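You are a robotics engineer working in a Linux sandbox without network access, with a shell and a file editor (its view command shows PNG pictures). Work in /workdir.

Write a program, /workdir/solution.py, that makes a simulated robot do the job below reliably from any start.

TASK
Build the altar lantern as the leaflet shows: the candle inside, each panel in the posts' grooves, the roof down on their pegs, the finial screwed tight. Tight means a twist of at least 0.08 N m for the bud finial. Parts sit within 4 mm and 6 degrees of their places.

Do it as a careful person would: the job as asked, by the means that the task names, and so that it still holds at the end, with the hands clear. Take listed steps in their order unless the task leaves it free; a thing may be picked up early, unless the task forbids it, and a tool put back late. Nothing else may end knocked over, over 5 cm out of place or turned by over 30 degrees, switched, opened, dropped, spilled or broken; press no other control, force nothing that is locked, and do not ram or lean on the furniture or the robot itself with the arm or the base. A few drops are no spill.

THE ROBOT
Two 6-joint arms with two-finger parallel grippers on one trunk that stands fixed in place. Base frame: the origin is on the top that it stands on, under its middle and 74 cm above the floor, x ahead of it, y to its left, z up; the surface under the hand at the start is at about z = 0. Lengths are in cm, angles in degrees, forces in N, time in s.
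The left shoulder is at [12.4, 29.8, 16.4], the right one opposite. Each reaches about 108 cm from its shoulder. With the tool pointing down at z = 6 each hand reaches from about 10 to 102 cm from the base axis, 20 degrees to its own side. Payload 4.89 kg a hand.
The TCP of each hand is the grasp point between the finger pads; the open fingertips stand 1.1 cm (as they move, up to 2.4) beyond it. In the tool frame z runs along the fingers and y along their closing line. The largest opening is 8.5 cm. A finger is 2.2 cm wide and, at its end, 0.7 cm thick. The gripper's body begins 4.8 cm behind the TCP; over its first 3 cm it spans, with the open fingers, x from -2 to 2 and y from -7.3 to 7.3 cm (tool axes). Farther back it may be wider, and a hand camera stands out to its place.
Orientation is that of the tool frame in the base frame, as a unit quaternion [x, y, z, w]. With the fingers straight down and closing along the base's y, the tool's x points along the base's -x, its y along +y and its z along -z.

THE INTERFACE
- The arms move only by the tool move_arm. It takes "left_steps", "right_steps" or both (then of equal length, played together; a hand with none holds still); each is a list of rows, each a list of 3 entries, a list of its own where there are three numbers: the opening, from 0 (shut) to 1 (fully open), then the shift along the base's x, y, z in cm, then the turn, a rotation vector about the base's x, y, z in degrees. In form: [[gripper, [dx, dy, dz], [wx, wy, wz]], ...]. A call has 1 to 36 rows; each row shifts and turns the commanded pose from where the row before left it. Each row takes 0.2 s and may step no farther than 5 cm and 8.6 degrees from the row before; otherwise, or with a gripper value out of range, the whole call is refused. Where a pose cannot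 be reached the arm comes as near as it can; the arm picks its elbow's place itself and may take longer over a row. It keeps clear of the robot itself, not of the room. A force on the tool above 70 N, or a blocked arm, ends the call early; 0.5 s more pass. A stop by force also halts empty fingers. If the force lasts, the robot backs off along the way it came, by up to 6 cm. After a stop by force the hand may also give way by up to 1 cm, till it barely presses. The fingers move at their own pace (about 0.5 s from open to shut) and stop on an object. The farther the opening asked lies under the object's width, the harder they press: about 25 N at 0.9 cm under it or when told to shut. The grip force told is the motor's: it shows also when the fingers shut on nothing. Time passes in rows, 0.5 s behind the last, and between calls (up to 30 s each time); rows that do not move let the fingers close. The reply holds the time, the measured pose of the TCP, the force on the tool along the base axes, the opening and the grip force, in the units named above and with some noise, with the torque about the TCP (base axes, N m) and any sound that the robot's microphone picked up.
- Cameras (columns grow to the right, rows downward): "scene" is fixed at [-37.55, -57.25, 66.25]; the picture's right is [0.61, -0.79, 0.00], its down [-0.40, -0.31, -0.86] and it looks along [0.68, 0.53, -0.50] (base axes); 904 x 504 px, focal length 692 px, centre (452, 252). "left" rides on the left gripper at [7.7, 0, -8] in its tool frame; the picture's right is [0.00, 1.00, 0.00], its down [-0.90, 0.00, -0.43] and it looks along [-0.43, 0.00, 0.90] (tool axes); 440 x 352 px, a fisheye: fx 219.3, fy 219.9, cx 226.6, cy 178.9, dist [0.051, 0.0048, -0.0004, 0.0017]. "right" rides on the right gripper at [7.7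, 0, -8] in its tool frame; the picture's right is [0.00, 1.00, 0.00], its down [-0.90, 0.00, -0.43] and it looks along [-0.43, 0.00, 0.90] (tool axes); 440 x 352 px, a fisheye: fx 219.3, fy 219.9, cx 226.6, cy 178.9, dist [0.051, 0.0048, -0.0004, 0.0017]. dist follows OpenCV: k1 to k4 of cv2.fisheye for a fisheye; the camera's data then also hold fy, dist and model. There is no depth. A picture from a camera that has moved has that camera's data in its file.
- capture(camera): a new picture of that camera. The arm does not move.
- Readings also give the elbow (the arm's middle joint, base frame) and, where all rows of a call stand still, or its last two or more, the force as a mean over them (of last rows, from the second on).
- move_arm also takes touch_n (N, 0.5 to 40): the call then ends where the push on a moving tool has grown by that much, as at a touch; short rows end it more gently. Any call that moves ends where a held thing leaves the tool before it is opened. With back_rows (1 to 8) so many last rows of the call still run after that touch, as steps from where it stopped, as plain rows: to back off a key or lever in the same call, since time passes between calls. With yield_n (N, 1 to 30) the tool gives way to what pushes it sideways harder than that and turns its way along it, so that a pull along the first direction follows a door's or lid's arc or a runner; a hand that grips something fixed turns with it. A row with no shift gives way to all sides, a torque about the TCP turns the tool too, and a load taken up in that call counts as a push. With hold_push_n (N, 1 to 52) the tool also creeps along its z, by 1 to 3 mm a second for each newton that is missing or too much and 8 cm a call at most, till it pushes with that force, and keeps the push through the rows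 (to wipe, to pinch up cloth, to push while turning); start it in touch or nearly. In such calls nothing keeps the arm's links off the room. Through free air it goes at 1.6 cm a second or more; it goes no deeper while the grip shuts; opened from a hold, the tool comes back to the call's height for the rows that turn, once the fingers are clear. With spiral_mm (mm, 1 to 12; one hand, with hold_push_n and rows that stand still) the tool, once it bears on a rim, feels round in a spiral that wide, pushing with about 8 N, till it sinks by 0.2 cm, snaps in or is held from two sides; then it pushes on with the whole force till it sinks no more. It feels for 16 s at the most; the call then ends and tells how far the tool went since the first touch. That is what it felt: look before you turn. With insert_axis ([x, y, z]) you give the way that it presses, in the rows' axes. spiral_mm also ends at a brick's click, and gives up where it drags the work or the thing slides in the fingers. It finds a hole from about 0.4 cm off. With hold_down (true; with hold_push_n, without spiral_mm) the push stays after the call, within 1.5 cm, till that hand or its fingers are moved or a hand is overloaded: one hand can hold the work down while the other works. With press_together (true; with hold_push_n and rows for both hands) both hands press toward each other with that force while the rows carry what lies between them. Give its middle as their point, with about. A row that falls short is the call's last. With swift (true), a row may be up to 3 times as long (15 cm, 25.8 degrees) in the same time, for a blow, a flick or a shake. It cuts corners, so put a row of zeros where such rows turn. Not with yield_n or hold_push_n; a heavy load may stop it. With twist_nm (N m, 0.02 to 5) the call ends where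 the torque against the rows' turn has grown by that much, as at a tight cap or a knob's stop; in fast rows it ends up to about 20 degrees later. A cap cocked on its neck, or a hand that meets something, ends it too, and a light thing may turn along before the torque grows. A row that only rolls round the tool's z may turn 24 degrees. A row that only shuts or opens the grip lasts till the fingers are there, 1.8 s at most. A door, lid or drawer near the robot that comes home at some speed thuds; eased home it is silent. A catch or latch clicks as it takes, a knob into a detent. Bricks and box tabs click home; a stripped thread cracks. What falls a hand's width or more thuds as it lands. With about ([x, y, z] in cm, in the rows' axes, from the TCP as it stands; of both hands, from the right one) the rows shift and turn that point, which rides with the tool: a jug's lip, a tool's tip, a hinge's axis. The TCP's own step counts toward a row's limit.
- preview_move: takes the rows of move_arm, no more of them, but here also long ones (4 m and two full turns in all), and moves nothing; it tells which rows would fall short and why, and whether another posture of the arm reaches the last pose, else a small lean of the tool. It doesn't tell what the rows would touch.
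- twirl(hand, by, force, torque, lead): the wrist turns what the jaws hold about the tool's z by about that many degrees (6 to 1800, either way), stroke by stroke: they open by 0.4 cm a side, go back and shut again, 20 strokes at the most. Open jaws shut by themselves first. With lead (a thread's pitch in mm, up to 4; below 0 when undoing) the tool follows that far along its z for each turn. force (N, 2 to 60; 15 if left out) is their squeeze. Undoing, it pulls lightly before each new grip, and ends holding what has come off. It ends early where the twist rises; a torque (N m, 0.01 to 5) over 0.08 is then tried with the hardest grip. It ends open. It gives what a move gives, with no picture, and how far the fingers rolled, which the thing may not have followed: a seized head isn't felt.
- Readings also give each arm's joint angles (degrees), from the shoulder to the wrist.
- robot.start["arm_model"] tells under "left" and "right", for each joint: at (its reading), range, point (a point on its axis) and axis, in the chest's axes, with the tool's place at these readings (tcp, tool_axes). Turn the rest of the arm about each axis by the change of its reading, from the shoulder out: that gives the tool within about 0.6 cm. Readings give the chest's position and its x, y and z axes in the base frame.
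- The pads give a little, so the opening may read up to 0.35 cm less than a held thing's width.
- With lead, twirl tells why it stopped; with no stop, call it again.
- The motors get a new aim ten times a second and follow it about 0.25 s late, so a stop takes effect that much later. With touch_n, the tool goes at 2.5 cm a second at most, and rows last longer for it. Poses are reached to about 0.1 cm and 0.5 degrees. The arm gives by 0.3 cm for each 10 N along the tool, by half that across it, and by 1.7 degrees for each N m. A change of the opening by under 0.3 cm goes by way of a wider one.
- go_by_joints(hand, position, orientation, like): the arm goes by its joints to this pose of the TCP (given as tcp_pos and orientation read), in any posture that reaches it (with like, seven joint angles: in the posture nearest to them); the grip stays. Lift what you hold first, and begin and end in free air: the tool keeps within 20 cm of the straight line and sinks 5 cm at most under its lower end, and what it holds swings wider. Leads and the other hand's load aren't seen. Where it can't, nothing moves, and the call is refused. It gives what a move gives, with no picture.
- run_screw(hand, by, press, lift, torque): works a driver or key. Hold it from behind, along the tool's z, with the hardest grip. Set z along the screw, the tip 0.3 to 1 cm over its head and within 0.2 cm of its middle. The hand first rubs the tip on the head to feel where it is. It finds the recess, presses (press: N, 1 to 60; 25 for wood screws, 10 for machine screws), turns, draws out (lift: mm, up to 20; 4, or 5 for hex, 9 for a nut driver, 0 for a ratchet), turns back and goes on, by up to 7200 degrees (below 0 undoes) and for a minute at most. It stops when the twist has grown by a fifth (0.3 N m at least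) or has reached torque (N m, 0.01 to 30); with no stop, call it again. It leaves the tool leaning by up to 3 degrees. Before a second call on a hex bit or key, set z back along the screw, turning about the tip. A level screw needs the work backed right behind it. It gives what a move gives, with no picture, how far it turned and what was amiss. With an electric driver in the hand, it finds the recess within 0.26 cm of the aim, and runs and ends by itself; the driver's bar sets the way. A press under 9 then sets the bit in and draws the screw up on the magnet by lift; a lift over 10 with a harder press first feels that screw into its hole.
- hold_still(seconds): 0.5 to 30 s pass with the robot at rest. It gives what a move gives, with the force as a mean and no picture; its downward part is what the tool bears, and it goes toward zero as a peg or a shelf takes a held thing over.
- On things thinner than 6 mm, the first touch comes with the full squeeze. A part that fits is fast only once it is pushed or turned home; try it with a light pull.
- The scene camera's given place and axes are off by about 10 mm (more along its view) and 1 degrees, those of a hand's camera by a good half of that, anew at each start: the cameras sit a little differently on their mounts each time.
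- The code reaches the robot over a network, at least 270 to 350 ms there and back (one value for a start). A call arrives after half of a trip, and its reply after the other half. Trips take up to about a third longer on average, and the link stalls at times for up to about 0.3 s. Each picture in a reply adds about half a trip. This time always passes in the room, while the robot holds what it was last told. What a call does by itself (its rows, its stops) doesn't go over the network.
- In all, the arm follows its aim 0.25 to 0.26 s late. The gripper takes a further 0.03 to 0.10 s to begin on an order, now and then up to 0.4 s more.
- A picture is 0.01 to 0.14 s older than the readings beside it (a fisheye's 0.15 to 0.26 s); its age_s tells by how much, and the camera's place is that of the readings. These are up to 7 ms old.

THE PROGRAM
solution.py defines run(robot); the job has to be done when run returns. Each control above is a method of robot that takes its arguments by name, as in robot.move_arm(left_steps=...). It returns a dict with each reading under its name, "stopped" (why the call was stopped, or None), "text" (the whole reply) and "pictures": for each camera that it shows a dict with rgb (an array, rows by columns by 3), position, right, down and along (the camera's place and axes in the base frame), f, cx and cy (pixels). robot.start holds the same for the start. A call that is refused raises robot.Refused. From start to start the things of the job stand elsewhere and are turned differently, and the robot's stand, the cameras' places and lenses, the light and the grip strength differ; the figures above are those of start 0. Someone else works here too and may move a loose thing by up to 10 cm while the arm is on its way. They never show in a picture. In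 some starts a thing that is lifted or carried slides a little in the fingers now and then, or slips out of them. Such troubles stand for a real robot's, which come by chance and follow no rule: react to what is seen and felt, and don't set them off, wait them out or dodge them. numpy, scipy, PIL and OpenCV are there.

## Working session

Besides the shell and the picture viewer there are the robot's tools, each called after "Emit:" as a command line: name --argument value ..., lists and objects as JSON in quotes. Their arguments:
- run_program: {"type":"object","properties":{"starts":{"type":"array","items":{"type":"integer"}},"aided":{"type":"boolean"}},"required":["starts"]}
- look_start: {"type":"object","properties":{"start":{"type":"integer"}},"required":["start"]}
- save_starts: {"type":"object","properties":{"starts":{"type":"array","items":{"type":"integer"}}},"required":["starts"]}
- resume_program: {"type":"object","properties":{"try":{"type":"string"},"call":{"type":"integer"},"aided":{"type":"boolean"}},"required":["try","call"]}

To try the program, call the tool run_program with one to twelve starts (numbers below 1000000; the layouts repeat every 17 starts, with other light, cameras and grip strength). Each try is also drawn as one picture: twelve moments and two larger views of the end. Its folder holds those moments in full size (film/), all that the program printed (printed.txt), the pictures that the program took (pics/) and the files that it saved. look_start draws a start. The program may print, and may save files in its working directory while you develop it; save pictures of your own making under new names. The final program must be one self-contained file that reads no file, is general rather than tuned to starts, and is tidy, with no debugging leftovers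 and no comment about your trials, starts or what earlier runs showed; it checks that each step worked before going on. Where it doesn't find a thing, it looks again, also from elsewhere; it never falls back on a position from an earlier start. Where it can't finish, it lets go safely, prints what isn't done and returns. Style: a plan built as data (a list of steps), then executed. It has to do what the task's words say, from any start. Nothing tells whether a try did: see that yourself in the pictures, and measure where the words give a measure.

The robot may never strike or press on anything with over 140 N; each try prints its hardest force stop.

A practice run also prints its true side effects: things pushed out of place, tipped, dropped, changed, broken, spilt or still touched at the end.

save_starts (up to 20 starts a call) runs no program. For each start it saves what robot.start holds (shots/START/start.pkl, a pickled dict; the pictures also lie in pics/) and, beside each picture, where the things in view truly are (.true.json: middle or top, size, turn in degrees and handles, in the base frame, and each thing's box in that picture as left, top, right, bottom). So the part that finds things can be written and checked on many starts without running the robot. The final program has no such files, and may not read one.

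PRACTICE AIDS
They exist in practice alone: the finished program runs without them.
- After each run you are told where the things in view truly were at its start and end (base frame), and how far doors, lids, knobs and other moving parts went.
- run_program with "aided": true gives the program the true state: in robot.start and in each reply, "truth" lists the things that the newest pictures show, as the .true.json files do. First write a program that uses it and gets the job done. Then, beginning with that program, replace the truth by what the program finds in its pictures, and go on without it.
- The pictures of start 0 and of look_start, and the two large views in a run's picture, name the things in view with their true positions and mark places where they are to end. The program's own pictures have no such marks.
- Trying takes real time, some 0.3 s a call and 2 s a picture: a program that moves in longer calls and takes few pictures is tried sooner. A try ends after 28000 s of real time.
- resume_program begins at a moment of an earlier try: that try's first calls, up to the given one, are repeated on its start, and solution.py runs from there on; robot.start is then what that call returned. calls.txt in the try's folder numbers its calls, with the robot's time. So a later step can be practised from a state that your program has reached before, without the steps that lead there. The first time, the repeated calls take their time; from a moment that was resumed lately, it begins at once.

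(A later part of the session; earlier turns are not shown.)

```bash
cd /workdir; cat src/g_build.py src/h_plan.py src/y_run.py
```

```text
# ---------------------------------------------------------------- handling the parts

# height: of the TCP over the part's foot; bite: how far the fingers reach down its sides;
# opening, shut, width: of the jaws before, asked and when holding; turns, pitches: of the tool about the part, best first;
# period: the turn after which the part fits its place again; twists: what eases it past the rim of its place;
# play: how it may shift in the jaws (a panel shows the camera only its edge, so its slide is felt instead).
Handling = namedtuple('Handling', 'height bite opening shut width turns pitches period twists play')
ANY_TURN = range(0, 360, 30)
ROUND_PLAY, DANGLING_PLAY = (0.1, 0.02, 0.15, 0, 1.0, 0), (0.05, 0.05, 0.1, 5.0, 1.5, 1.0)
STANDING = {
    'candle': Handling(3.6, 2.8, 6.0, 2.9, 3.75, ANY_TURN, (0, 20, 35), 30, (), ROUND_PLAY),
    'post': Handling(11.5, 2.9, 3.4, 1.0, 2.0, (0, 10, -10, 180), (0, 15), 360, (2, -4, 6, -8), (0.05, 0.02, 0.15, 0.1, 1.0, 4.0)),
    'panel': Handling(9.2, 3.2, 1.7, 0.0, 0.5, (0, 180), (0, 15), 180, (), None),
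    'roof': Handling(5.95, 1.5, 5.0, 2.2, 3.4, ANY_TURN, (0,), 60, (1.5, -3), (0.1, 0.02, 0.1, 0.1, 1.0, 2.0)),
    'finial': Handling(2.75, 1.7, 4.6, 1.8, 2.65, ANY_TURN, (0, 20, 35), 30, (), ROUND_PLAY),
}
SLANTS = (45, 60, -60, 30, -45, -30, 75, -75, 90, -90, 15, 0, 105)
LYING = {
    'candle': STANDING['candle']._replace(height=2.6, bite=1.0, pitches=SLANTS),
    'post': STANDING['post']._replace(height=9.5, bite=1.0, opening=4.0, pitches=SLANTS, period=180),
    'panel': STANDING['panel']._replace(height=8.0, bite=1.0, opening=7.2, shut=4.8, width=5.76, pitches=SLANTS, twists=(1.5, -3),
                                        play=(0.1, 0.02, 0.15, 0.3, 3.0, 0.5)),
    'finial': STANDING['finial']._replace(height=1.9, bite=0.8, pitches=SLANTS),
}
HOVER, LIFT = 3.2, 3.0
PROBES = [ORIGIN] * 2 + [radius * heading(angle + 450 * radius) for radius in (0.1, 0.2) for angle in (0, 180, 90, 270)]
THREAD_PITCH, THREAD_TURNS, TIGHT = 0.1, 6, 0.12
ATTEMPTS = 5

# A grasp is the tool's frame in the part's, and the turn with which the part is then set down.
Grasp = namedtuple('Grasp', 'arm how local spin')
Step = namedtuple('Step', 'name action kind onto local entry')


def grip_frame(how, turn, pitch):
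    return tool_frames(tool_pose((how.height + 0.012 * abs(pitch) * (how.bite > 1)) * UP, turn, pitch))


def holds(part):
    """The ways for a hand to hold a part as it stands, leans or lies: (handling, the tool's frame in the part's, awkwardness)."""
    found, how = [], STANDING[part.kind]
    for turn, pitch in itertools.product(how.turns, () if part.lies else how.pitches):
        found.append((how, grip_frame(how, turn, pitch), pitch / 10 + 0.6 * how.turns.index(turn) * (part.kind == 'post')))
    if part.leans and part.kind in LYING:
        how, down = LYING[part.kind], unit(-part.pose[2, :3] * [part.kind != 'panel', 1, 0])
        under = PANEL_THICKNESS / 2 if part.kind == 'panel' else how.width / 2
        for turn, pitch, lower in itertools.product(bearing(down) + np.array([0, 180]), how.pitches, (0, 2) if part.kind in SLOTS else (0,)):
            tool = frame(-lower * UP) @ grip_frame(how, turn, pitch)
            tips = apply(tool, np.c_[rectangle(2.2, how.width), np.full(4, fingertip(how.width))])
            if part.lies:
                # The fingertips stop short of what the part lies on.
                tool = frame(-max((tips @ down).max() - under + 0.08, 0) * down) @ tool
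            if (part.pose @ tool)[2, 2] < -0.45:
                found.append((how, tool, 0.15 * (how.pitches.index(pitch) + lower)))
    return found


def standoff(part, grasp):
    """How far over its grip the open hand stands to look at a part."""
    over = outline([part])[:, 2].max() - (part.pose @ grasp.local)[2, 3]
    return max(over + fingertip(grasp.how.opening) + 2.0, 4.0)


def load_of(part, in_hand):
    """Spheres, in the tool frame, of a part that is held like this."""
    points = outline([Part(part.kind, in_hand)], 1.5)
    return np.c_[points, np.full(len(points), 0.4)]


class Builder(Finder):
    """Takes parts and sets them in their places."""

    turns = 0.0  # that the finial has made on its thread
    gripped = None  # the held part's frame in the hand, and the width of the jaws, when they shut

    def grasps(self, part, seat):
        """The ways to take a part and to set it down, best first: (cost, grasp)."""
        # The fingers are known to fit between a standing part's neighbours on its rack and on the lantern.
        beside = [[part]] * 2 if part.leans else [[part.root], [part, self.things['base']]]
        columns = [self.columns(*left_out) for left_out in ([], *beside)]
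        rated = []
        for arm in self.arms:
            other = self.other(arm)
            spheres = np.vstack([MAST, other.spheres(self.parking(other)[-1])])
            every, by_source, by_seat = [Obstacles(each, spheres) for each in columns]
            known = {}

            def room(pose, near, opening):
                key = (near, *np.round(pose, 2))
                if key not in known:
                    known[key] = min(arm.clearance(pose, near, opening, NO_LOAD),
                                     arm.clearance(raised(pose, 14), every, opening, NO_LOAD), 3.0)
                return known[key]

            for how, local, awkward in holds(part):
                for spin in range(0, 360, how.period):
                    take, put = pose_of(part.pose @ local), pose_of(place_of(seat, spin) @ local)
                    least = min(room(take, by_source, how.opening), room(put, by_seat, how.opening))
                    if least > -0.5 * part.leans:
                        rolls = np.array([wrap(pose[3] - arm.swing(pose)[0]) for pose in (take, put)])
                        cost = (np.abs(rolls).sum() + np.ptp(rolls)) / 600 + 1.5 * (arm is not self.active) + awkward
                        rated.append((cost - least + 3 * (least < 0.4), Grasp(arm, how, local, spin)))
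        rated.sort(key=lambda entry: entry[0])
        log('grasps', [(g.arm.side[0], pose_of(g.local)[3::2], g.spin, round(float(cost), 1)) for cost, g in rated[:3]], len(rated))
        return rated

    def approach(self, part, seat):
        """Brings the open hand over a part by the best grasp whose whole way is clear; returns that grasp."""
        grasps = [grasp for _, grasp in self.grasps(part, seat)]
        for arm in dict.fromkeys(grasp.arm for grasp in grasps):
            self.make_way(arm)
            tried = []
            for grasp in [grasp for grasp in grasps if grasp.arm is arm]:
                take, put = pose_of(part.pose @ grasp.local), pose_of(place_of(seat, grasp.spin) @ grasp.local)
                if len(tried) == 24 or sum(np.allclose(take, earlier) for earlier in tried) == 2:
                    continue
                tried.append(take)
                arm.grip = grasp.how.opening
                room, there = self.way(arm, raised(take, standoff(part, grasp)))
                scene = self.surroundings(arm, part), grasp.how.width, load_of(part, np.linalg.inv(grasp.local))
                spare, over = arm.route(raised(take, LIFT), raised(put, seat.entry + HOVER), *scene)
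                log('approach', arm.side, pose_of(grasp.local)[3::2], grasp.spin, 'room %.1f %.1f' % (room, spare))
                if min(room, spare) > 0.5 and not arm.refuses(there, [take], over, [put]):
                    arm.follow(there)
                    return grasp
        raise Trouble(f'no arm can take the {part.kind} to its place')

    def come_to(self, part, seat):
        """Approaches a part until a look from there shows it, and the loose things beside it, in their places."""
        gone = [thing for thing in (self.things['base'], part.root) if thing in self.missing]
        for _ in range(4):
            for thing in gone:
                if thing in self.missing:
                    self.search(thing)
            grasp = self.approach(part, seat)
            view = self.look(grasp.arm)
            near = [thing for thing in self.scene(part) if thing.kind in LOOSE and thing.carrier is None
                    and part.carrier is None and np.linalg.norm(thing.pose[:2, 3] - part.pose[:2, 3]) < 20]
            gone = [thing for thing in (part.root, *near) if not self.sight(view, thing)]
            if not gone:
                return grasp
            self.missing += gone
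        raise Trouble(f'the {part.kind} is not where it was seen')

    def sight_held(self, view, part, grasp):
        """Follows how the held part sits in the jaws; tells how far it has slid down."""
        how, (first, width) = grasp.how, self.gripped
        pivot = upright(0, 0, how.height, bearing(first[1, :3]) - 90)
        if grasp.arm.width < width - 0.1:
            play, guesses = DANGLING_PLAY, [first @ frame((0.3 - how.bite) * UP)]
        elif how.play:
            play, guesses = how.play, [part.local] + [first @ frame(-slide * UP) for slide in np.arange(0.4, how.bite, 0.4)]
        else:
            return 0.0
        trials = [(0.45, guesses[0])]
        for guess in guesses:
            part.local = guess
            share, _ = track(view, [part], self.scene(), Play((part, play, pivot)))
            trials.append((share - 0.06 * (guess is not guesses[0]), part.local))
        part.local = max(trials, key=lambda trial: trial[0])[1]
        log('held', part.kind, np.array([t[0] for t in trials[1:]]), 'foot', part.local[:3, 3] - first[:3, 3], 'turn', turn_between(first, part.local))
        slide = (first[:3, 3] - part.local[:3, 3]) @ first[:3, 2]
        if slide < 0.25:
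            part.local = part.local @ frame(slide * UP)
        return slide

    def reach_down(self, part, grasp):
        """Lowers the open hand round the part that it stands over; returns the pose aimed at."""
        arm, pose = grasp.arm, pose_of(part.pose @ grasp.local)
        if arm.glide(raised(pose, standoff(part, grasp) - 1.2)) or arm.lower(arm.pose[2] - pose[2] - 0.8, 0.5, 6) or arm.glide(pose):
            arm.rise(standoff(part, grasp))
            raise Trouble(f'the fingers met something by the {part.kind}')
        return pose

    def take(self, part, grasp):
        """Shuts the hand that stands over a part on it."""
        arm, pose = grasp.arm, self.reach_down(part, grasp)
        sits = np.linalg.inv(arm.tool) @ part.pose
        arm.set_grip(grasp.how.shut)
        if abs(arm.width - grasp.how.width) > 0.35:
            self.release(part, grasp, None)
            raise Trouble(f'the fingers did not get the {part.kind}')
        part.carrier, part.local = arm.hand, np.linalg.inv(tool_frames(pose)) @ part.pose
        part.local[[0, 2], 3] = sits[[0, 2], 3]
        arm.load, self.gripped = load_of(part, part.local), (part.local, arm.width)

    def lift(self, part, grasp):
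        """Lifts a part, and checks that it has come along."""
        grasp.arm.rise(LIFT)
        if self.sight_held(self.look(grasp.arm), part, grasp) > grasp.how.bite / 4:
            raise Trouble(f'the {part.kind} slid in the fingers')

    def seat_pose(self, part, seat, grasp):
        """The pose of the tool that puts the held part on a seat."""
        return pose_of(place_of(seat, grasp.spin) @ np.linalg.inv(part.local))

    def feel_in(self, part, grasp, seated, entry):
        """Lowers the held part past the rim of its place and presses it home; tells whether it got there."""
        arm, foot, rim = grasp.arm, part.local[:3, 3], max(entry - 0.45, 0.28)

        def height():
            return arm.pose[2] - seated[2]

        touched = height() > entry and (arm.glide(raised(seated, entry + 0.4), foot) or arm.lower(height() - rim + 0.4, 0.12, 4))
        log('ENTRY', touched, 'foot mm', foot_off(arm, seated, foot))
        if height() > entry + 0.35:
            # It meets the rim early, so it has slid down in the jaws.
            part.local = part.local @ frame((entry - height()) * UP)
            return False
        for twist in (0, *grasp.how.twists):
            if height() > rim:
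                arm.push(7, 5, twist, foot)
                log('PUSHED', twist, 'foot mm', foot_off(arm, seated, foot))
        if height() > rim:
            return False
        touched = touched and height() < 0.18 or arm.lower(height() + grasp.how.bite, 0.35, 5)
        for force in (8, 14):
            if height() > 0.18:
                arm.push(force, 8 + int(2.5 * height()))
        log('HOME', touched, 'foot mm', foot_off(arm, seated, foot))
        return touched and height() < max(entry / 3, 0.28)

    def insert(self, part, seat, grasp):
        """Carries the held part to a seat and feels it in, looking again after each miss."""
        arm = grasp.arm
        for probe in PROBES:
            seated = self.seat_pose(part, seat, grasp)
            if np.linalg.norm(arm.pose[:2] - seated[:2]) > 1:
                self.travel(arm, raised(seated, seat.entry + HOVER))
            view = self.look(arm)
            self.sight_held(view, part, grasp)
            if seat.onto and not self.sight(view, seat.onto):
                self.missing.append(seat.onto.root)
                self.search(seat.onto.root)
                continue
            seated = self.seat_pose(part, seat, grasp)
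            seated[:3] += apply(upright(0, 0, 0, seated[3]), probe)
            log('PROBE', part.kind, 10 * probe)
            if self.feel_in(part, grasp, seated, seat.entry):
                return
            arm.rise(self.seat_pose(part, seat, grasp)[2] + seat.entry + 2 - arm.pose[2])
        raise Trouble(f'the {part.kind} does not go into its place')

    def release(self, part, grasp, seat):
        """Opens the hand and draws it off a part that is now on a seat, or (None) somewhere unknown."""
        arm = grasp.arm
        arm.set_grip(grasp.how.opening)
        arm.load = NO_LOAD
        if seat:
            part.carrier, part.local = seat.onto, seat.local @ upright(0, 0, 0, grasp.spin)
        else:
            self.lose(part)
        arm.rise(standoff(part, grasp), 1.0)

    def put_back(self, part, grasp, origin):
        """Returns a held part to where it came from; failing that, sets it down on whatever is under it."""
        grasp = grasp._replace(spin=0)
        try:
            self.insert(part, origin, grasp)
        except Trouble as trouble:
            origin, down = None, isinstance(trouble, Slipped)
            with suppress(Trouble):
                while not down and part.pose[2, 3] > -0.5:
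                    down = grasp.arm.lower(5, 0.4, 4)
        self.release(part, grasp, origin)

    def move(self, part, seat):
        """Takes a part to a seat; the hand is open and clear of it afterwards, whatever happened."""
        grasp = self.come_to(part, seat)
        origin = self.seat_of(part)
        self.seats[part] += [origin, seat]
        self.take(part, grasp)
        try:
            self.lift(part, grasp)
            self.insert(part, seat, grasp)
        except Slipped:
            self.release(part, grasp, None)
            raise
        except Trouble:
            self.put_back(part, grasp, origin)
            raise
        self.release(part, grasp, seat)

    def inspect(self, part):
        """Checks that a part stands on its seat."""
        view, seated = self.look(self.active), part.local
        self.sight(view, part.carrier)
        spin = 3 if STANDING[part.kind].period > 30 else 0
        share, amount = track(view, [part], self.scene(), Play((part, (0.1, 0.1, 0.2, 0.5, 0.5, spin), OWN)))
        log('INSPECT', part.kind, '%.2f %.0f' % (share, amount), six(np.linalg.inv(seated) @ part.local))
        off, part.local = np.linalg.norm(part.local[:3, 3] - seated[:3, 3]), seated
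        if share < 0.5 or off > 0.35:
            self.lose(part)
            raise Trouble(f'the {part.kind} is not seen in its place')

    def effort(self, part, seat):
        """The cost of the best grasp that takes a fallen part to a seat; a panel is held by whichever end serves better."""
        ends = []
        for part.local in [part.local] + [turned(part, part.local, (0, 180, 0))] * (part.kind == 'panel'):
            ends.append((min([cost for cost, _ in self.grasps(part, seat)], default=np.inf), part.local))
        cost, part.local = min(ends, key=lambda end: end[0])
        return cost

    def clear_spots(self, part):
        """Seats for a lying part where the bench has most room."""
        cells = self.cells[(np.abs(self.cells - [32, 0]) < [16, 50]).all(1)]
        room = cdist(cells, np.vstack([self.columns(part), *[arm.foot for arm in self.arms]])[:, :2]).min(1)
        for _ in range(3):
            spot = cells[room.argmax()]
            room[np.linalg.norm(cells - spot, axis=1) < 12] = 0
            for yaw in range(0, 360, 45):
                yield Seat(None, on_bench(part, upright(*spot, 0, yaw) @ frame(turn=(90, 0, 0)) @ frame(-part.middle)), 0.3)

    def stand_up(self, part):
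        """Stands a fallen post or panel in its rack; where it lies too cramped for that, by way of a clear spot."""
        slot = self.seats[part][0]
        if self.effort(part, slot) == np.inf:
            spots = sorted(((self.effort(Part(part.kind, spot.local), slot), spot) for spot in self.clear_spots(part)), key=lambda entry: entry[0])
            for spot in [spot for cost, spot in spots if cost < np.inf]:
                if self.effort(part, spot) < np.inf:
                    self.move(part, spot)
                    self.effort(part, slot)
                    break
        self.move(part, slot)

    def mount(self, part, seat):
        """Sets a part in its place."""
        if part in self.missing:
            self.search(part)
            if part.carrier is seat.onto and abs(part.local[2, 3] - seat.local[2, 3]) < 0.01:
                return
        if part.leans and part.kind in SLOTS:
            self.stand_up(part)
        self.move(part, seat)
        self.inspect(part)

    def approach_upright(self, part):
        """Brings the open hand over a part so that the wrist has most room to roll; returns that grasp."""
        how = STANDING[part.kind]
        rolls = np.linspace(-110, 110, 12)[:, None] * tool_pose(ORIGIN, 1)
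        for arm in (self.active, self.other(self.active)):
            self.make_way(arm)
            arm.grip = how.opening
            scene = self.surroundings(arm, part.root), how.opening, NO_LOAD
            grasps = [Grasp(arm, how, grip_frame(how, turn, 0), 0) for turn in range(0, 360, 15)]
            rooms = [arm.clearance(pose_of(part.pose @ grasp.local) + rolls, *scene) for grasp in grasps]
            grasp = grasps[np.argmax(rooms)]
            pose = pose_of(part.pose @ grasp.local)
            room, there = self.way(arm, raised(pose, standoff(part, grasp)))
            log('upright', arm.side, 'room %.1f %.1f' % (room, max(rooms)))
            if min(room, max(rooms)) > 0.5 and not arm.refuses(there, [pose]):
                arm.follow(there)
                return grasp
        raise Trouble(f'no arm has room to turn the {part.kind}')

    def screw(self, part, seat):
        """Turns the part that rests on its stud until it is tight."""
        if part in self.missing:
            self.mount(part, self.seats[part][-1])
        grasp = self.approach_upright(part)
        arm = grasp.arm
        self.inspect(part)
        pose, before = self.reach_down(part, grasp), self.turns
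        for _ in range(2 * THREAD_TURNS):
            stopped = arm.twirl(360, TIGHT, THREAD_PITCH)
            self.turns += arm.reply['fingers rolled'] / 360
            log('TWIRL', self.turns, arm.pose - pose, stopped)
            if stopped:
                break
            arm.glide(tool_pose(pose[:3] - THREAD_PITCH * (min(self.turns, THREAD_TURNS) - before) * UP, arm.pose[3]))
        tight = 'twist' in stopped and self.turns > THREAD_TURNS - 1
        self.seats[part].append(seat._replace(local=seat.local @ frame(THREAD_PITCH * max(THREAD_TURNS - self.turns, 0) * UP)))
        self.release(part, grasp, self.seats[part][-1])
        if not tight:
            raise Trouble(f'the {part.kind} is not tight after {self.turns:.1f} turns')

    def perform(self, step):
        """Does a step of the plan, trying again after trouble."""
        base = self.things['base']
        part = self.things.get(step.kind) or next(part for part in self.parts if part.kind == step.kind and not part.rides_on(base))
        for _ in range(ATTEMPTS):
            try:
                return step.action(self, part, Seat(self.things[step.onto], step.local, step.entry))
            except Trouble as trouble:
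                print(f'{step.name}: {trouble}')
                log('TROUBLE', trouble)
        raise Trouble(f'{step.name} failed {ATTEMPTS} times')

    def withdraw(self):
        """Draws the working hand up, clear of the work."""
        if self.active:
            self.travel(self.active, raised(self.active.pose, np.clip(45 - self.active.pose[2], 0, 12)))


# ---------------------------------------------------------------- the plan

PANEL_CIRCLE = POST_CIRCLE * np.cos(np.radians(30))
PLAN = [
    Step('candle', Builder.mount, 'candle', 'base', upright(0, 0, BASE_TOP), 0.6),
    *[Step(f'post {n + 1}', Builder.mount, 'post', 'base',
           upright(0, 0, 0, 60 * n) @ upright(POST_CIRCLE, 0, BASE_TOP - TENON), TENON) for n in range(6)],
    *[Step(f'panel {n + 1}', Builder.mount, 'panel', 'base',
           upright(0, 0, 0, 60 * n + 30) @ upright(PANEL_CIRCLE, 0, BASE_TOP, 90), PANEL_HEIGHT) for n in range(6)],
    Step('roof', Builder.mount, 'roof', 'base', upright(0, 0, 13.25), 1.0),
    Step('finial on its stud', Builder.mount, 'finial', 'roof', upright(0, 0, 5.85), 0.45),
    Step('finial tight', Builder.screw, 'finial', 'roof', upright(0, 0, 5.25), 0),
]


def run(robot):
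    builder, to_do = Builder(robot), list(PLAN)
    try:
        builder.take_stock()
        while to_do:
            log('STEP', to_do[0].name, 'cpu %.0f' % time.process_time())
            builder.perform(to_do[0])
            to_do.pop(0)
    except (Trouble, robot.Refused) as trouble:
        print(f'Stopped: {trouble}. Not done: {", ".join(step.name for step in to_do)}.')
        log('CRASH', traceback.format_exc())
    with suppress(Trouble, robot.Refused):
        builder.withdraw()
```

```bash
cd /workdir; cat src/a_head.py src/c_shapes.py src/d_sight.py
```

```text
"""Builds the altar lantern. Lengths are in cm, angles in degrees, forces in N."""
import itertools
from collections import namedtuple
from contextlib import suppress

import cv2
import numpy as np
from scipy.ndimage import binary_dilation, binary_erosion, binary_fill_holes, binary_opening, gaussian_filter1d
from scipy.spatial import cKDTree
from scipy.spatial.distance import cdist
from scipy.spatial.transform import Rotation



# ---------------------------------------------------------------- the kit's shapes

def polygon(corners):
    return heading(np.arange(corners) * 360.0 / corners)[:, :2]


def segment(first, last, inner):
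    """An outline of an arc of the unit circle, closed through a point on the x axis."""
    return np.vstack([heading(np.linspace(first, last, 7))[:, :2], [inner, 0]])


def rectangle(length, width):
    return np.array([[1, -1], [1, 1], [-1, 1], [-1, -1]]) * [length / 2, width / 2]


class Solid:
    """A convex body: an outline scaled at each of its levels (z, scale), with points along its edges."""

    def __init__(self, paint, outline, levels, at=np.eye(4), weight=1.0, fewest=4):
        self.paint, self.weight = paint, weight
        rings = apply(at, [np.c_[outline * scale, np.full(len(outline), z)] for z, scale in levels])
        after = np.roll(rings, -1, axis=1)
        sides = unit(np.cross(after[:-1] - rings[:-1], rings[1:] - rings[:-1]))
        normals = np.vstack([-at[:3, 2], sides.reshape(-1, 3), at[:3, 2]])
        anchors = np.vstack([rings[0, 0], rings[:-1].reshape(-1, 3), rings[-1, 0]])
        self.planes = np.c_[normals, -np.sum(normals * anchors, 1)]
        self.corners = rings.reshape(-1, 3)
        self.centre = self.corners.mean(0)
        self.radius = np.linalg.norm(self.corners - self.centre, axis=1).max()
        faces = np.concatenate([np.broadcast_to(normals[0], sides[:1].shape), sides,
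                                np.broadcast_to(normals[-1], sides[:1].shape)])
        level = np.concatenate([rings, after, faces[:-1], faces[1:]], -1)
        rising = np.concatenate([rings[:-1], rings[1:], sides, np.roll(sides, 1, axis=1)], -1)
        marks = []
        for a, b, first, second in np.vstack([level.reshape(-1, 12), rising.reshape(-1, 12)]).reshape(-1, 4, 3):
            length = np.linalg.norm(b - a)
            if length > 0.08:
                count = max(int(length / 0.3), fewest if len(outline) == 4 and length > 0.4 else 1)
                marks += [[a + (b - a) * (k + 0.5) / count, (b - a) / length, first, second] for k in range(count)]
        self.marks = np.array(marks)


ROUND, HEXAGON = polygon(24), polygon(6)
BASE_TOP, POST_CIRCLE = 3.2, 6.6
TENON, POST_TOP, POST_LENGTH = 2.0, 12.0, 13.0
PANEL_HEIGHT, PANEL_THICKNESS = 10.0, 0.52
KNOB_TOP, STUD_TOP = 5.2, 6.3

SHAPES = {
    'base': [Solid('walnut', HEXAGON, [(1.0, 8.55), (3.0, 8.65), (BASE_TOP, 8.45)]),
             Solid('brass', ROUND, [(3.5, 2.5), (3.8, 2.5)], weight=0),
             Solid('walnut', ROUND, [(BASE_TOP, 2.05), (3.81, 2.05)], weight=0),
             *[Solid('hollow', rectangle(0.78, 1.18), [(3.1, 1), (BASE_TOP + 0.005, 1)],
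                     upright(*POST_CIRCLE * heading(a)[:2], 0, a), weight=3) for a in range(0, 360, 60)]],
    'candle': [Solid('wax', ROUND, [(0.1, 1.88), (4.2, 1.92)]),
               Solid('gilt', polygon(8), [(4.2, 0.3), (5.0, 0.45), (6.2, 0.05)], weight=0)],
    'post': [*[Solid('ebony', segment(*arc), [(TENON, 1), (POST_TOP, 1)])
               for arc in ((0, 103, 0.34), (-103, 0, 0.34), (135, 225, -0.32))],
             *[Solid('hollow', outline, [(TENON + 0.1, 1), (POST_TOP - 0.1, 1)], weight=0)
               for outline in (0.99 * segment(103, 105, 0.3), 0.99 * segment(-105, -103, 0.3), 0.7 * polygon(12))],
             Solid('ebony', rectangle(0.8, 1.2), [(0, 0.8), (0.15, 1), (TENON, 1)]),
             Solid('ebony', polygon(8), [(POST_TOP - 0.2, 0.36), (12.55, 0.36), (POST_LENGTH, 0.14)])],
    'panel': [Solid('gilt', rectangle(5.76, PANEL_THICKNESS), [(0, 1), (PANEL_HEIGHT, 1)], fewest=10)],
    'roof': [Solid('red', HEXAGON, [(1.05, 9.5), (1.45, 9.55), (3.6, 1.6)]),
             Solid('walnut', ROUND, [(3.55, 1.72), (KNOB_TOP, 1.62)]),
             Solid('brass', polygon(8), [(KNOB_TOP, 0.25), (STUD_TOP, 0.25)], weight=0)],
    'finial': [Solid('brass', ROUND, [(0.1, 1.33), (1.0, 1.35), (1.4, 1.2)]),
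               Solid('brass', ROUND, [(1.4, 1.2), (2.1, 1.31), (3.0, 0.93), (4.1, 0.05)])],
    'post rack': [Solid('pine', rectangle(8.8, 14.0), [(0, 1), (2.4, 1)])],
    'panel rack': [Solid('pine', rectangle(7.6, 18.6), [(0, 1), (2.2, 1)])],
}


def finger_solids(opening):
    """The fingers and their links as the hand's camera sees them, in the tool frame."""
    y, z = opening / 2, fingertip(opening)
    boxes = [(2.3, y, y + 1.3, z - 4.0, z + 0.1), (3.0, y + 0.1, y + 2.2, z - 6.0, z - 2.2),
             (4.0, y + 0.1, y + 3.8, z - 7.0, z - 4.2), (4.0, 0.9, 7.3, -9.0, z - 6.0)]
    return [Solid('robot', rectangle(length, far - near), [(low, 1), (high, 1)], upright(0, sign * (near + far) / 2))
            for length, near, far, low, high in boxes for sign in (-1, 1)]


class Part:
    """A rigid thing, placed in the frame of what carries it."""

    def __init__(self, kind, local, carrier=None, solids=None):
        self.kind, self.local, self.carrier = kind, local, carrier
        self.solids = SHAPES[kind] if solids is None else solids

    @property
    def pose(self):
        return self.local if self.carrier is None else self.carrier.pose @ self.local

    @property
    def root(self):
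        return self if self.carrier is None else self.carrier.root

    @property
    def corners(self):
        return np.vstack([solid.corners for solid in self.solids if solid.weight])

    @property
    def middle(self):
        return (self.corners[:, 2].min() + self.corners[:, 2].max()) / 2 * UP

    @property
    def leans(self):
        return self.pose[2, 2] < 0.985

    @property
    def lies(self):
        return self.pose[2, 2] < 0.75

    def rides_on(self, other):
        return self is other or (self.carrier is not None and self.carrier.rides_on(other))

    def hand_over(self, carrier):
        self.local = self.pose if carrier is None else np.linalg.inv(carrier.pose) @ self.pose
        self.carrier = carrier


def outline(parts, cell=1.0):
    """A point for each cell of space that the edges of some parts pass through."""
    points = np.vstack([np.zeros((0, 3))] + [apply(part.pose, solid.marks[:, 0]) for part in parts for solid in part.solids])
    points = points[np.argsort(-points[:, 2])]
    return points[np.unique(np.floor(points / cell), axis=0, return_index=True)[1]]


def columns_of(parts):
    """Columns (x, y, top) under the edges of some parts."""
    points = outline(parts)
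    points = points[np.argsort(-points[:, 2])]
    return points[np.unique(np.floor(points[:, :2]), axis=0, return_index=True)[1]]


# ---------------------------------------------------------------- seeing

# Colours (from above, from the side) as multiples of the bench's red, green and blue.
PAINTS = {
    'walnut': [(1.16, 0.67, 0.69), (0.54, 0.27, 0.21)],
    'ebony': [(1.31, 0.83, 0.92), (0.59, 0.29, 0.22)],
    'hollow': [(0.26, 0.11, 0.09), (0.23, 0.09, 0.05)],
    'pine': [(1.6, 1.04, 0.94), (0.93, 0.61, 0.52)],
    'gilt': [(2.0, 1.21, 0.83), (1.15, 0.64, 0.36)],
    'brass': [(1.25, 0.76, 0.21), (0.9, 0.59, 0.16)],
    'red': [(1.82, 0.81, 0.7), (1.0, 0.42, 0.3)],
    'wax': [(2.5, 1.9, 2.0), (0.98, 0.77, 0.67)],
    'robot': [(np.nan,) * 3, (np.nan,) * 3],
}


def cast(eye, rays, parts):
    """How far rays from the eye go among these parts, and the colour that they meet."""
    depth = eye[2] / np.maximum(-rays[:, 2], 1e-3)
    colour = np.ones_like(rays)
    for part in parts:
        pose = part.pose
        origin, ways = (eye - pose[:3, 3]) @ pose[:3, :3], rays @ pose[:3, :3]
        for solid in part.solids:
            to = solid.centre - origin
            near = np.flatnonzero(to @ to - (ways @ to) ** 2 < solid.radius ** 2)
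            if len(near):
                slope = ways[near] @ solid.planes[:, :3].T + 1e-12
                reach = -(solid.planes @ [*origin, 1]) / slope
                entry = np.where(slope < 0, reach, -np.inf)
                first = entry.max(1)
                hit = (first > 0) & (first < np.where(slope > 0, reach, np.inf).min(1)) & (first < depth[near])
                upward = solid.planes[entry[hit].argmax(1), :3] @ pose[2, :3] > 0.6
                depth[near[hit]] = first[hit]
                colour[near[hit]] = np.where(upward[:, None], *PAINTS[solid.paint])
    return depth, colour


class View:
    """One picture of a hand's camera, with its colours as multiples of the bench's."""

    def __init__(self, picture, tool, mount, opening, arms):
        rgb = picture['rgb'].astype(np.float32)
        red, green, blue = np.moveaxis(cv2.blur(rgb, (3, 3)), 2, 0)
        bench = (green > 1.12 * red) & (green > 1.05 * blue) & (green > 40)
        self.rgb = rgb / np.median(rgb[bench] if bench.sum() > 500 else rgb.reshape(-1, 3), 0).clip(1)
        self.focal = np.array([picture['f'], picture['fy']])
        self.middle = np.array([picture['cx'], picture['cy']])
        self.dist = picture['dist']
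        self.given, self.mount, self.arms = tool @ CAMERA, mount, arms
        self.blinds = [Part('fingers', tool, solids=finger_solids(opening))]
        self.free = None

    @property
    def pose(self):
        return self.given @ self.mount.local

    def project(self, points):
        pose = self.pose
        q = (points - pose[:3, 3]) @ pose[:3, :3]
        off = np.maximum(np.hypot(q[..., :1], q[..., 1:2]), 1e-9)
        angle = np.arctan2(off, q[..., 2:])
        return self.middle + self.focal * angle * np.polyval([*self.dist[::-1], 1], angle ** 2) * q[..., :2] / off

    def shows(self, pixels, margin=3):
        inside = (pixels > margin) & (pixels < np.array(self.rgb.shape[1::-1]) - 1 - margin)
        return inside.all(-1) & (np.linalg.norm(pixels - self.middle, axis=-1) < 238 - margin)

    def sample(self, image, pixels):
        pixels = pixels.astype(np.float32)
        return cv2.remap(image, pixels[..., 0], pixels[..., 1], cv2.INTER_CUBIC, borderMode=cv2.BORDER_REPLICATE)

    def rays(self, pixels):
        flat = (pixels - self.middle) / self.focal
        off = angle = np.maximum(np.linalg.norm(flat, axis=-1, keepdims=True), 1e-9)
        for _ in range(4):
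            angle = off / np.polyval([*self.dist[::-1], 1], angle ** 2)
        return np.concatenate([flat / off * np.sin(angle), np.cos(angle)], -1) @ self.pose[:3, :3].T

    def clear(self, pixels):
        """Whether the robot leaves the sight free at these pixels."""
        if self.free is None:
            grid = np.stack(np.meshgrid(*[np.arange(2, size, 4.0) for size in self.rgb.shape[1::-1]]), -1)
            eye, rays = self.pose[:3, 3], self.rays(grid).reshape(-1, 3)
            hidden = np.isnan(cast(eye, rays, self.blinds)[1][:, 0]) | self.behind_arms(eye + 200 * rays)
            self.free = (~hidden).reshape(grid.shape[:2]).astype(np.float32)
        return self.sample(self.free, pixels / 4 - 0.5) > 0.5

    def behind_arms(self, points):
        eye = self.pose[:3, 3]
        to = self.arms[:, :3] - eye
        along = unit(points - eye) @ to.T
        return ((np.sum(to * to, 1) - along ** 2 < self.arms[:, 3] ** 2) & (along > 0)
                & (along < np.linalg.norm(points - eye, axis=1)[:, None])).any(1)


class Edges:
    """The edges that some parts should show in a view, and the colour steps that are there across them."""

    STEP = 0.5

    def __init__(self, view, parts, scene, reach):
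        self.view, self.parts = view, parts
        eye = view.pose[:3, 3]
        marks, owner, weight, crease = [], [], [], []
        for index, part in enumerate(parts):
            origin = apply(np.linalg.inv(part.pose), eye)
            for solid in part.solids:
                facing = np.einsum('nfk,nk->nf', solid.marks[:, 2:], origin - solid.marks[:, 0]) > 0
                sharp = np.sum(solid.marks[:, 2] * solid.marks[:, 3], 1) < 0.6
                drawn = ((facing[:, 0] != facing[:, 1]) | (facing.all(1) & sharp)) & (solid.weight > 0)
                marks.append(solid.marks[drawn, :2])
                crease += [*facing.all(1)[drawn]]
                owner += [index] * drawn.sum()
                weight += [solid.weight] * drawn.sum()
        marks, self.owner, self.weight = np.vstack(marks), np.array(owner), np.array(weight, float)
        self.local = marks[:, 0]
        points, along = self.points(), np.einsum('nij,nj->ni', self.poses()[:, :3, :3], marks[:, 1])
        rays, distance = unit(points - eye), np.linalg.norm(points - eye, axis=1)
        aside = unit(np.cross(rays, along)) * 0.7 / view.focal[0]
        depth, colour = cast(eye, unit(np.vstack([rays, rays + aside, rays - aside])), [*scene, *view.blinds])
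        _, ahead, behind = np.split(colour, 3)
        self.pixels = view.project(points)
        run = view.project(points + 0.1 * along) - self.pixels
        self.normals = unit(run[:, ::-1] * [-1, 1])
        self.normals *= np.sign(np.sum(self.normals * (view.project(points + aside) - self.pixels), 1))[:, None]
        # Shadows change brightness but not hue, so a step in brightness counts only where it is large.
        step, shade = ahead - behind, unit(ahead + behind)
        brighter = np.sum(step * shade, 1, keepdims=True)
        heeded = 0.25 * np.clip(np.abs(brighter) / np.linalg.norm(ahead + behind, axis=1, keepdims=True) * 8 - 1, 0, 1)
        probe = step - (1 - heeded) * brighter * shade
        contrast = np.nan_to_num(np.sum(step * probe, 1) / np.sum((ahead + behind) ** 2, 1))
        self.weight *= np.minimum(np.linalg.norm(run, axis=1) * 1.5, 1)
        keep = ((depth[:len(points)] > distance - 0.08) & (contrast > 0.004) & view.shows(self.pixels)
                & ~view.behind_arms(points))
        for name in ('local', 'owner', 'weight', 'pixels', 'normals'):
            setattr(self, name, getattr(self, name)[keep])
        self.offsets = np.arange(-reach, reach + 0.1, self.STEP)
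        self.steps = np.zeros((0, len(self.offsets)))
        if keep.any():
            probe = (probe / np.sum(step * probe, 1, keepdims=True).clip(1e-6))[keep]
            line = self.pixels[:, None] + self.offsets[:, None] * self.normals[:, None]
            tangent = self.normals[:, None, ::-1] * [-1, 1]
            colours = sum(view.sample(view.rgb, line + k * tangent) for k in (-1, 0, 1)) / 3
            self.steps = gaussian_filter1d(np.einsum('nsk,nk->ns', colours, probe), 1.3, order=1, mode='nearest') / self.STEP
            # In the hand's shade a top may be darker than its sides.
            shaded = (np.array(crease) & (distance < 14))[keep]
            self.steps[shaded] = np.abs(self.steps[shaded])

    def poses(self):
        return np.array([part.pose for part in self.parts])[self.owner]

    def points(self):
        poses = self.poses()
        return np.einsum('nij,nj->ni', poses[:, :3, :3], self.local) + poses[:, :3, 3]

    def shifts(self):
        """How far the edges now lie from where they were first drawn, across themselves."""
        return np.sum((self.view.project(self.points()) - self.pixels) * self.normals, 1)

    def support(self, shifts):
        """How well the picture bears out each of several sets of shifts."""
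        strength = self.steps.clip(0) / (self.steps.clip(0) + 0.12)
        index = np.rint((shifts - self.offsets[0]) / self.STEP).astype(int).clip(0, len(self.offsets) - 1)
        return strength[np.arange(len(strength)), index] @ self.weight

    def lock(self, shifts):
        """Ties each edge to the colour step nearest to these shifts."""
        before, here, after = self.steps[:, :-2], self.steps[:, 1:-1], self.steps[:, 2:]
        merit = np.where((here > before) & (here >= after), here, 0) * np.exp(-(self.offsets[1:-1] - shifts[:, None]) ** 2 / 4)
        at = np.arange(len(here)), merit.argmax(1)
        bend = np.minimum(before[at] - 2 * here[at] + after[at], -1e-9)
        self.found = self.offsets[1:-1][at[1]] + self.STEP * (0.5 * (before[at] - after[at]) / bend).clip(-1, 1)
        self.trust = self.weight * (merit[at] > 1e-4) * (here[at] / 0.12).clip(0, 1) ** 2

    def agreement(self):
        """The weight of the edges that the picture shows where they now lie, and of them all."""
        return (np.sqrt(self.trust * self.weight) * (np.abs(self.found - self.shifts()) < 1.2)).sum(), self.weight.sum()


class Play:
    """How far some parts may be off: likely shifts and turns, each in a frame that is fixed in its part."""

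    def __init__(self, *entries):
        self.entries = [(part, part.local @ pivot, np.linalg.inv(pivot), np.array(spread, float))
                        for part, spread, pivot in entries]
        self.free = np.flatnonzero(np.concatenate([spread for *_, spread in self.entries]))
        self.now = np.zeros(len(self.free))

    def set(self, amounts):
        self.now = amounts
        every = np.zeros((len(self.entries), 6))
        every.flat[self.free] = amounts
        for (part, before, after, spread), amount in zip(self.entries, every):
            part.local = before @ frame(*np.split(amount * spread, 2)) @ after

    def slopes(self, edges):
        """The edges' shifts, and how they change with each amount."""
        now, columns = self.now, []
        for nudge in [*np.eye(len(now)) * 1e-3, 0]:
            self.set(now + nudge)
            columns.append(np.concatenate([e.shifts() for e in edges]))
        return columns[-1], (np.array(columns[:-1]) - columns[-1]).T / 1e-3

    def hunt(self, edges):
        """Locks the edges of one view at the best of many trial poses."""
        shifts, slopes = self.slopes([edges])
        chance = np.random.default_rng(0)
        best = np.zeros((1, len(self.now)))
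        for width, count in ((1.2, 3000), (0.3, 1000), (0.1, 600), (0.03, 400)):
            trials = np.vstack([best, best[chance.integers(len(best), size=count)] + chance.normal(0, width, (count, len(self.now)))])
            merit = edges.support(shifts + trials @ slopes.T) * np.exp(-0.01 * np.sum(trials ** 2, 1))
            best = trials[np.argsort(-merit)[:count // 200]]
        edges.lock(shifts + slopes @ best[0])
        return best[0]

    def solve(self, edges, widths):
        """Fits the amounts to locked edges, heeding less and less those that lie far off."""
        found, trust = np.concatenate([e.found for e in edges]), np.concatenate([e.trust for e in edges])
        for width in widths:
            shifts, slopes = self.slopes(edges)
            change = np.zeros_like(self.now)
            for _ in range(5):
                heed = trust / (1 + ((found - shifts - slopes @ change) / width) ** 2) ** 2
                change = np.linalg.solve(slopes.T @ (heed[:, None] * slopes) + np.eye(len(change)),
                                         slopes.T @ (heed * (found - shifts)) - self.now)
            self.set(self.now + change)


def refine(views, parts, scene, play, rounds=2):
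    """Fits poses that are nearly right to the edges in some views; tells what share of them agrees, and of how many."""
    for _ in range(rounds):
        edges = [Edges(view, parts, scene, 5) for view in views]
        for e in edges:
            e.lock(np.zeros(len(e.weight)))
        play.solve(edges, (2.0, 1.0))
    agreed, total = np.sum([e.agreement() for e in edges], 0)
    return agreed / max(total, 1), total


def track(view, parts, scene, play, reach=16):
    """Fits poses that may be off by some pixels to the edges in one view."""
    edges = Edges(view, parts, scene, reach)
    if len(edges.weight):
        play.set(play.hunt(edges))
    return refine([view], parts, scene, play)
```

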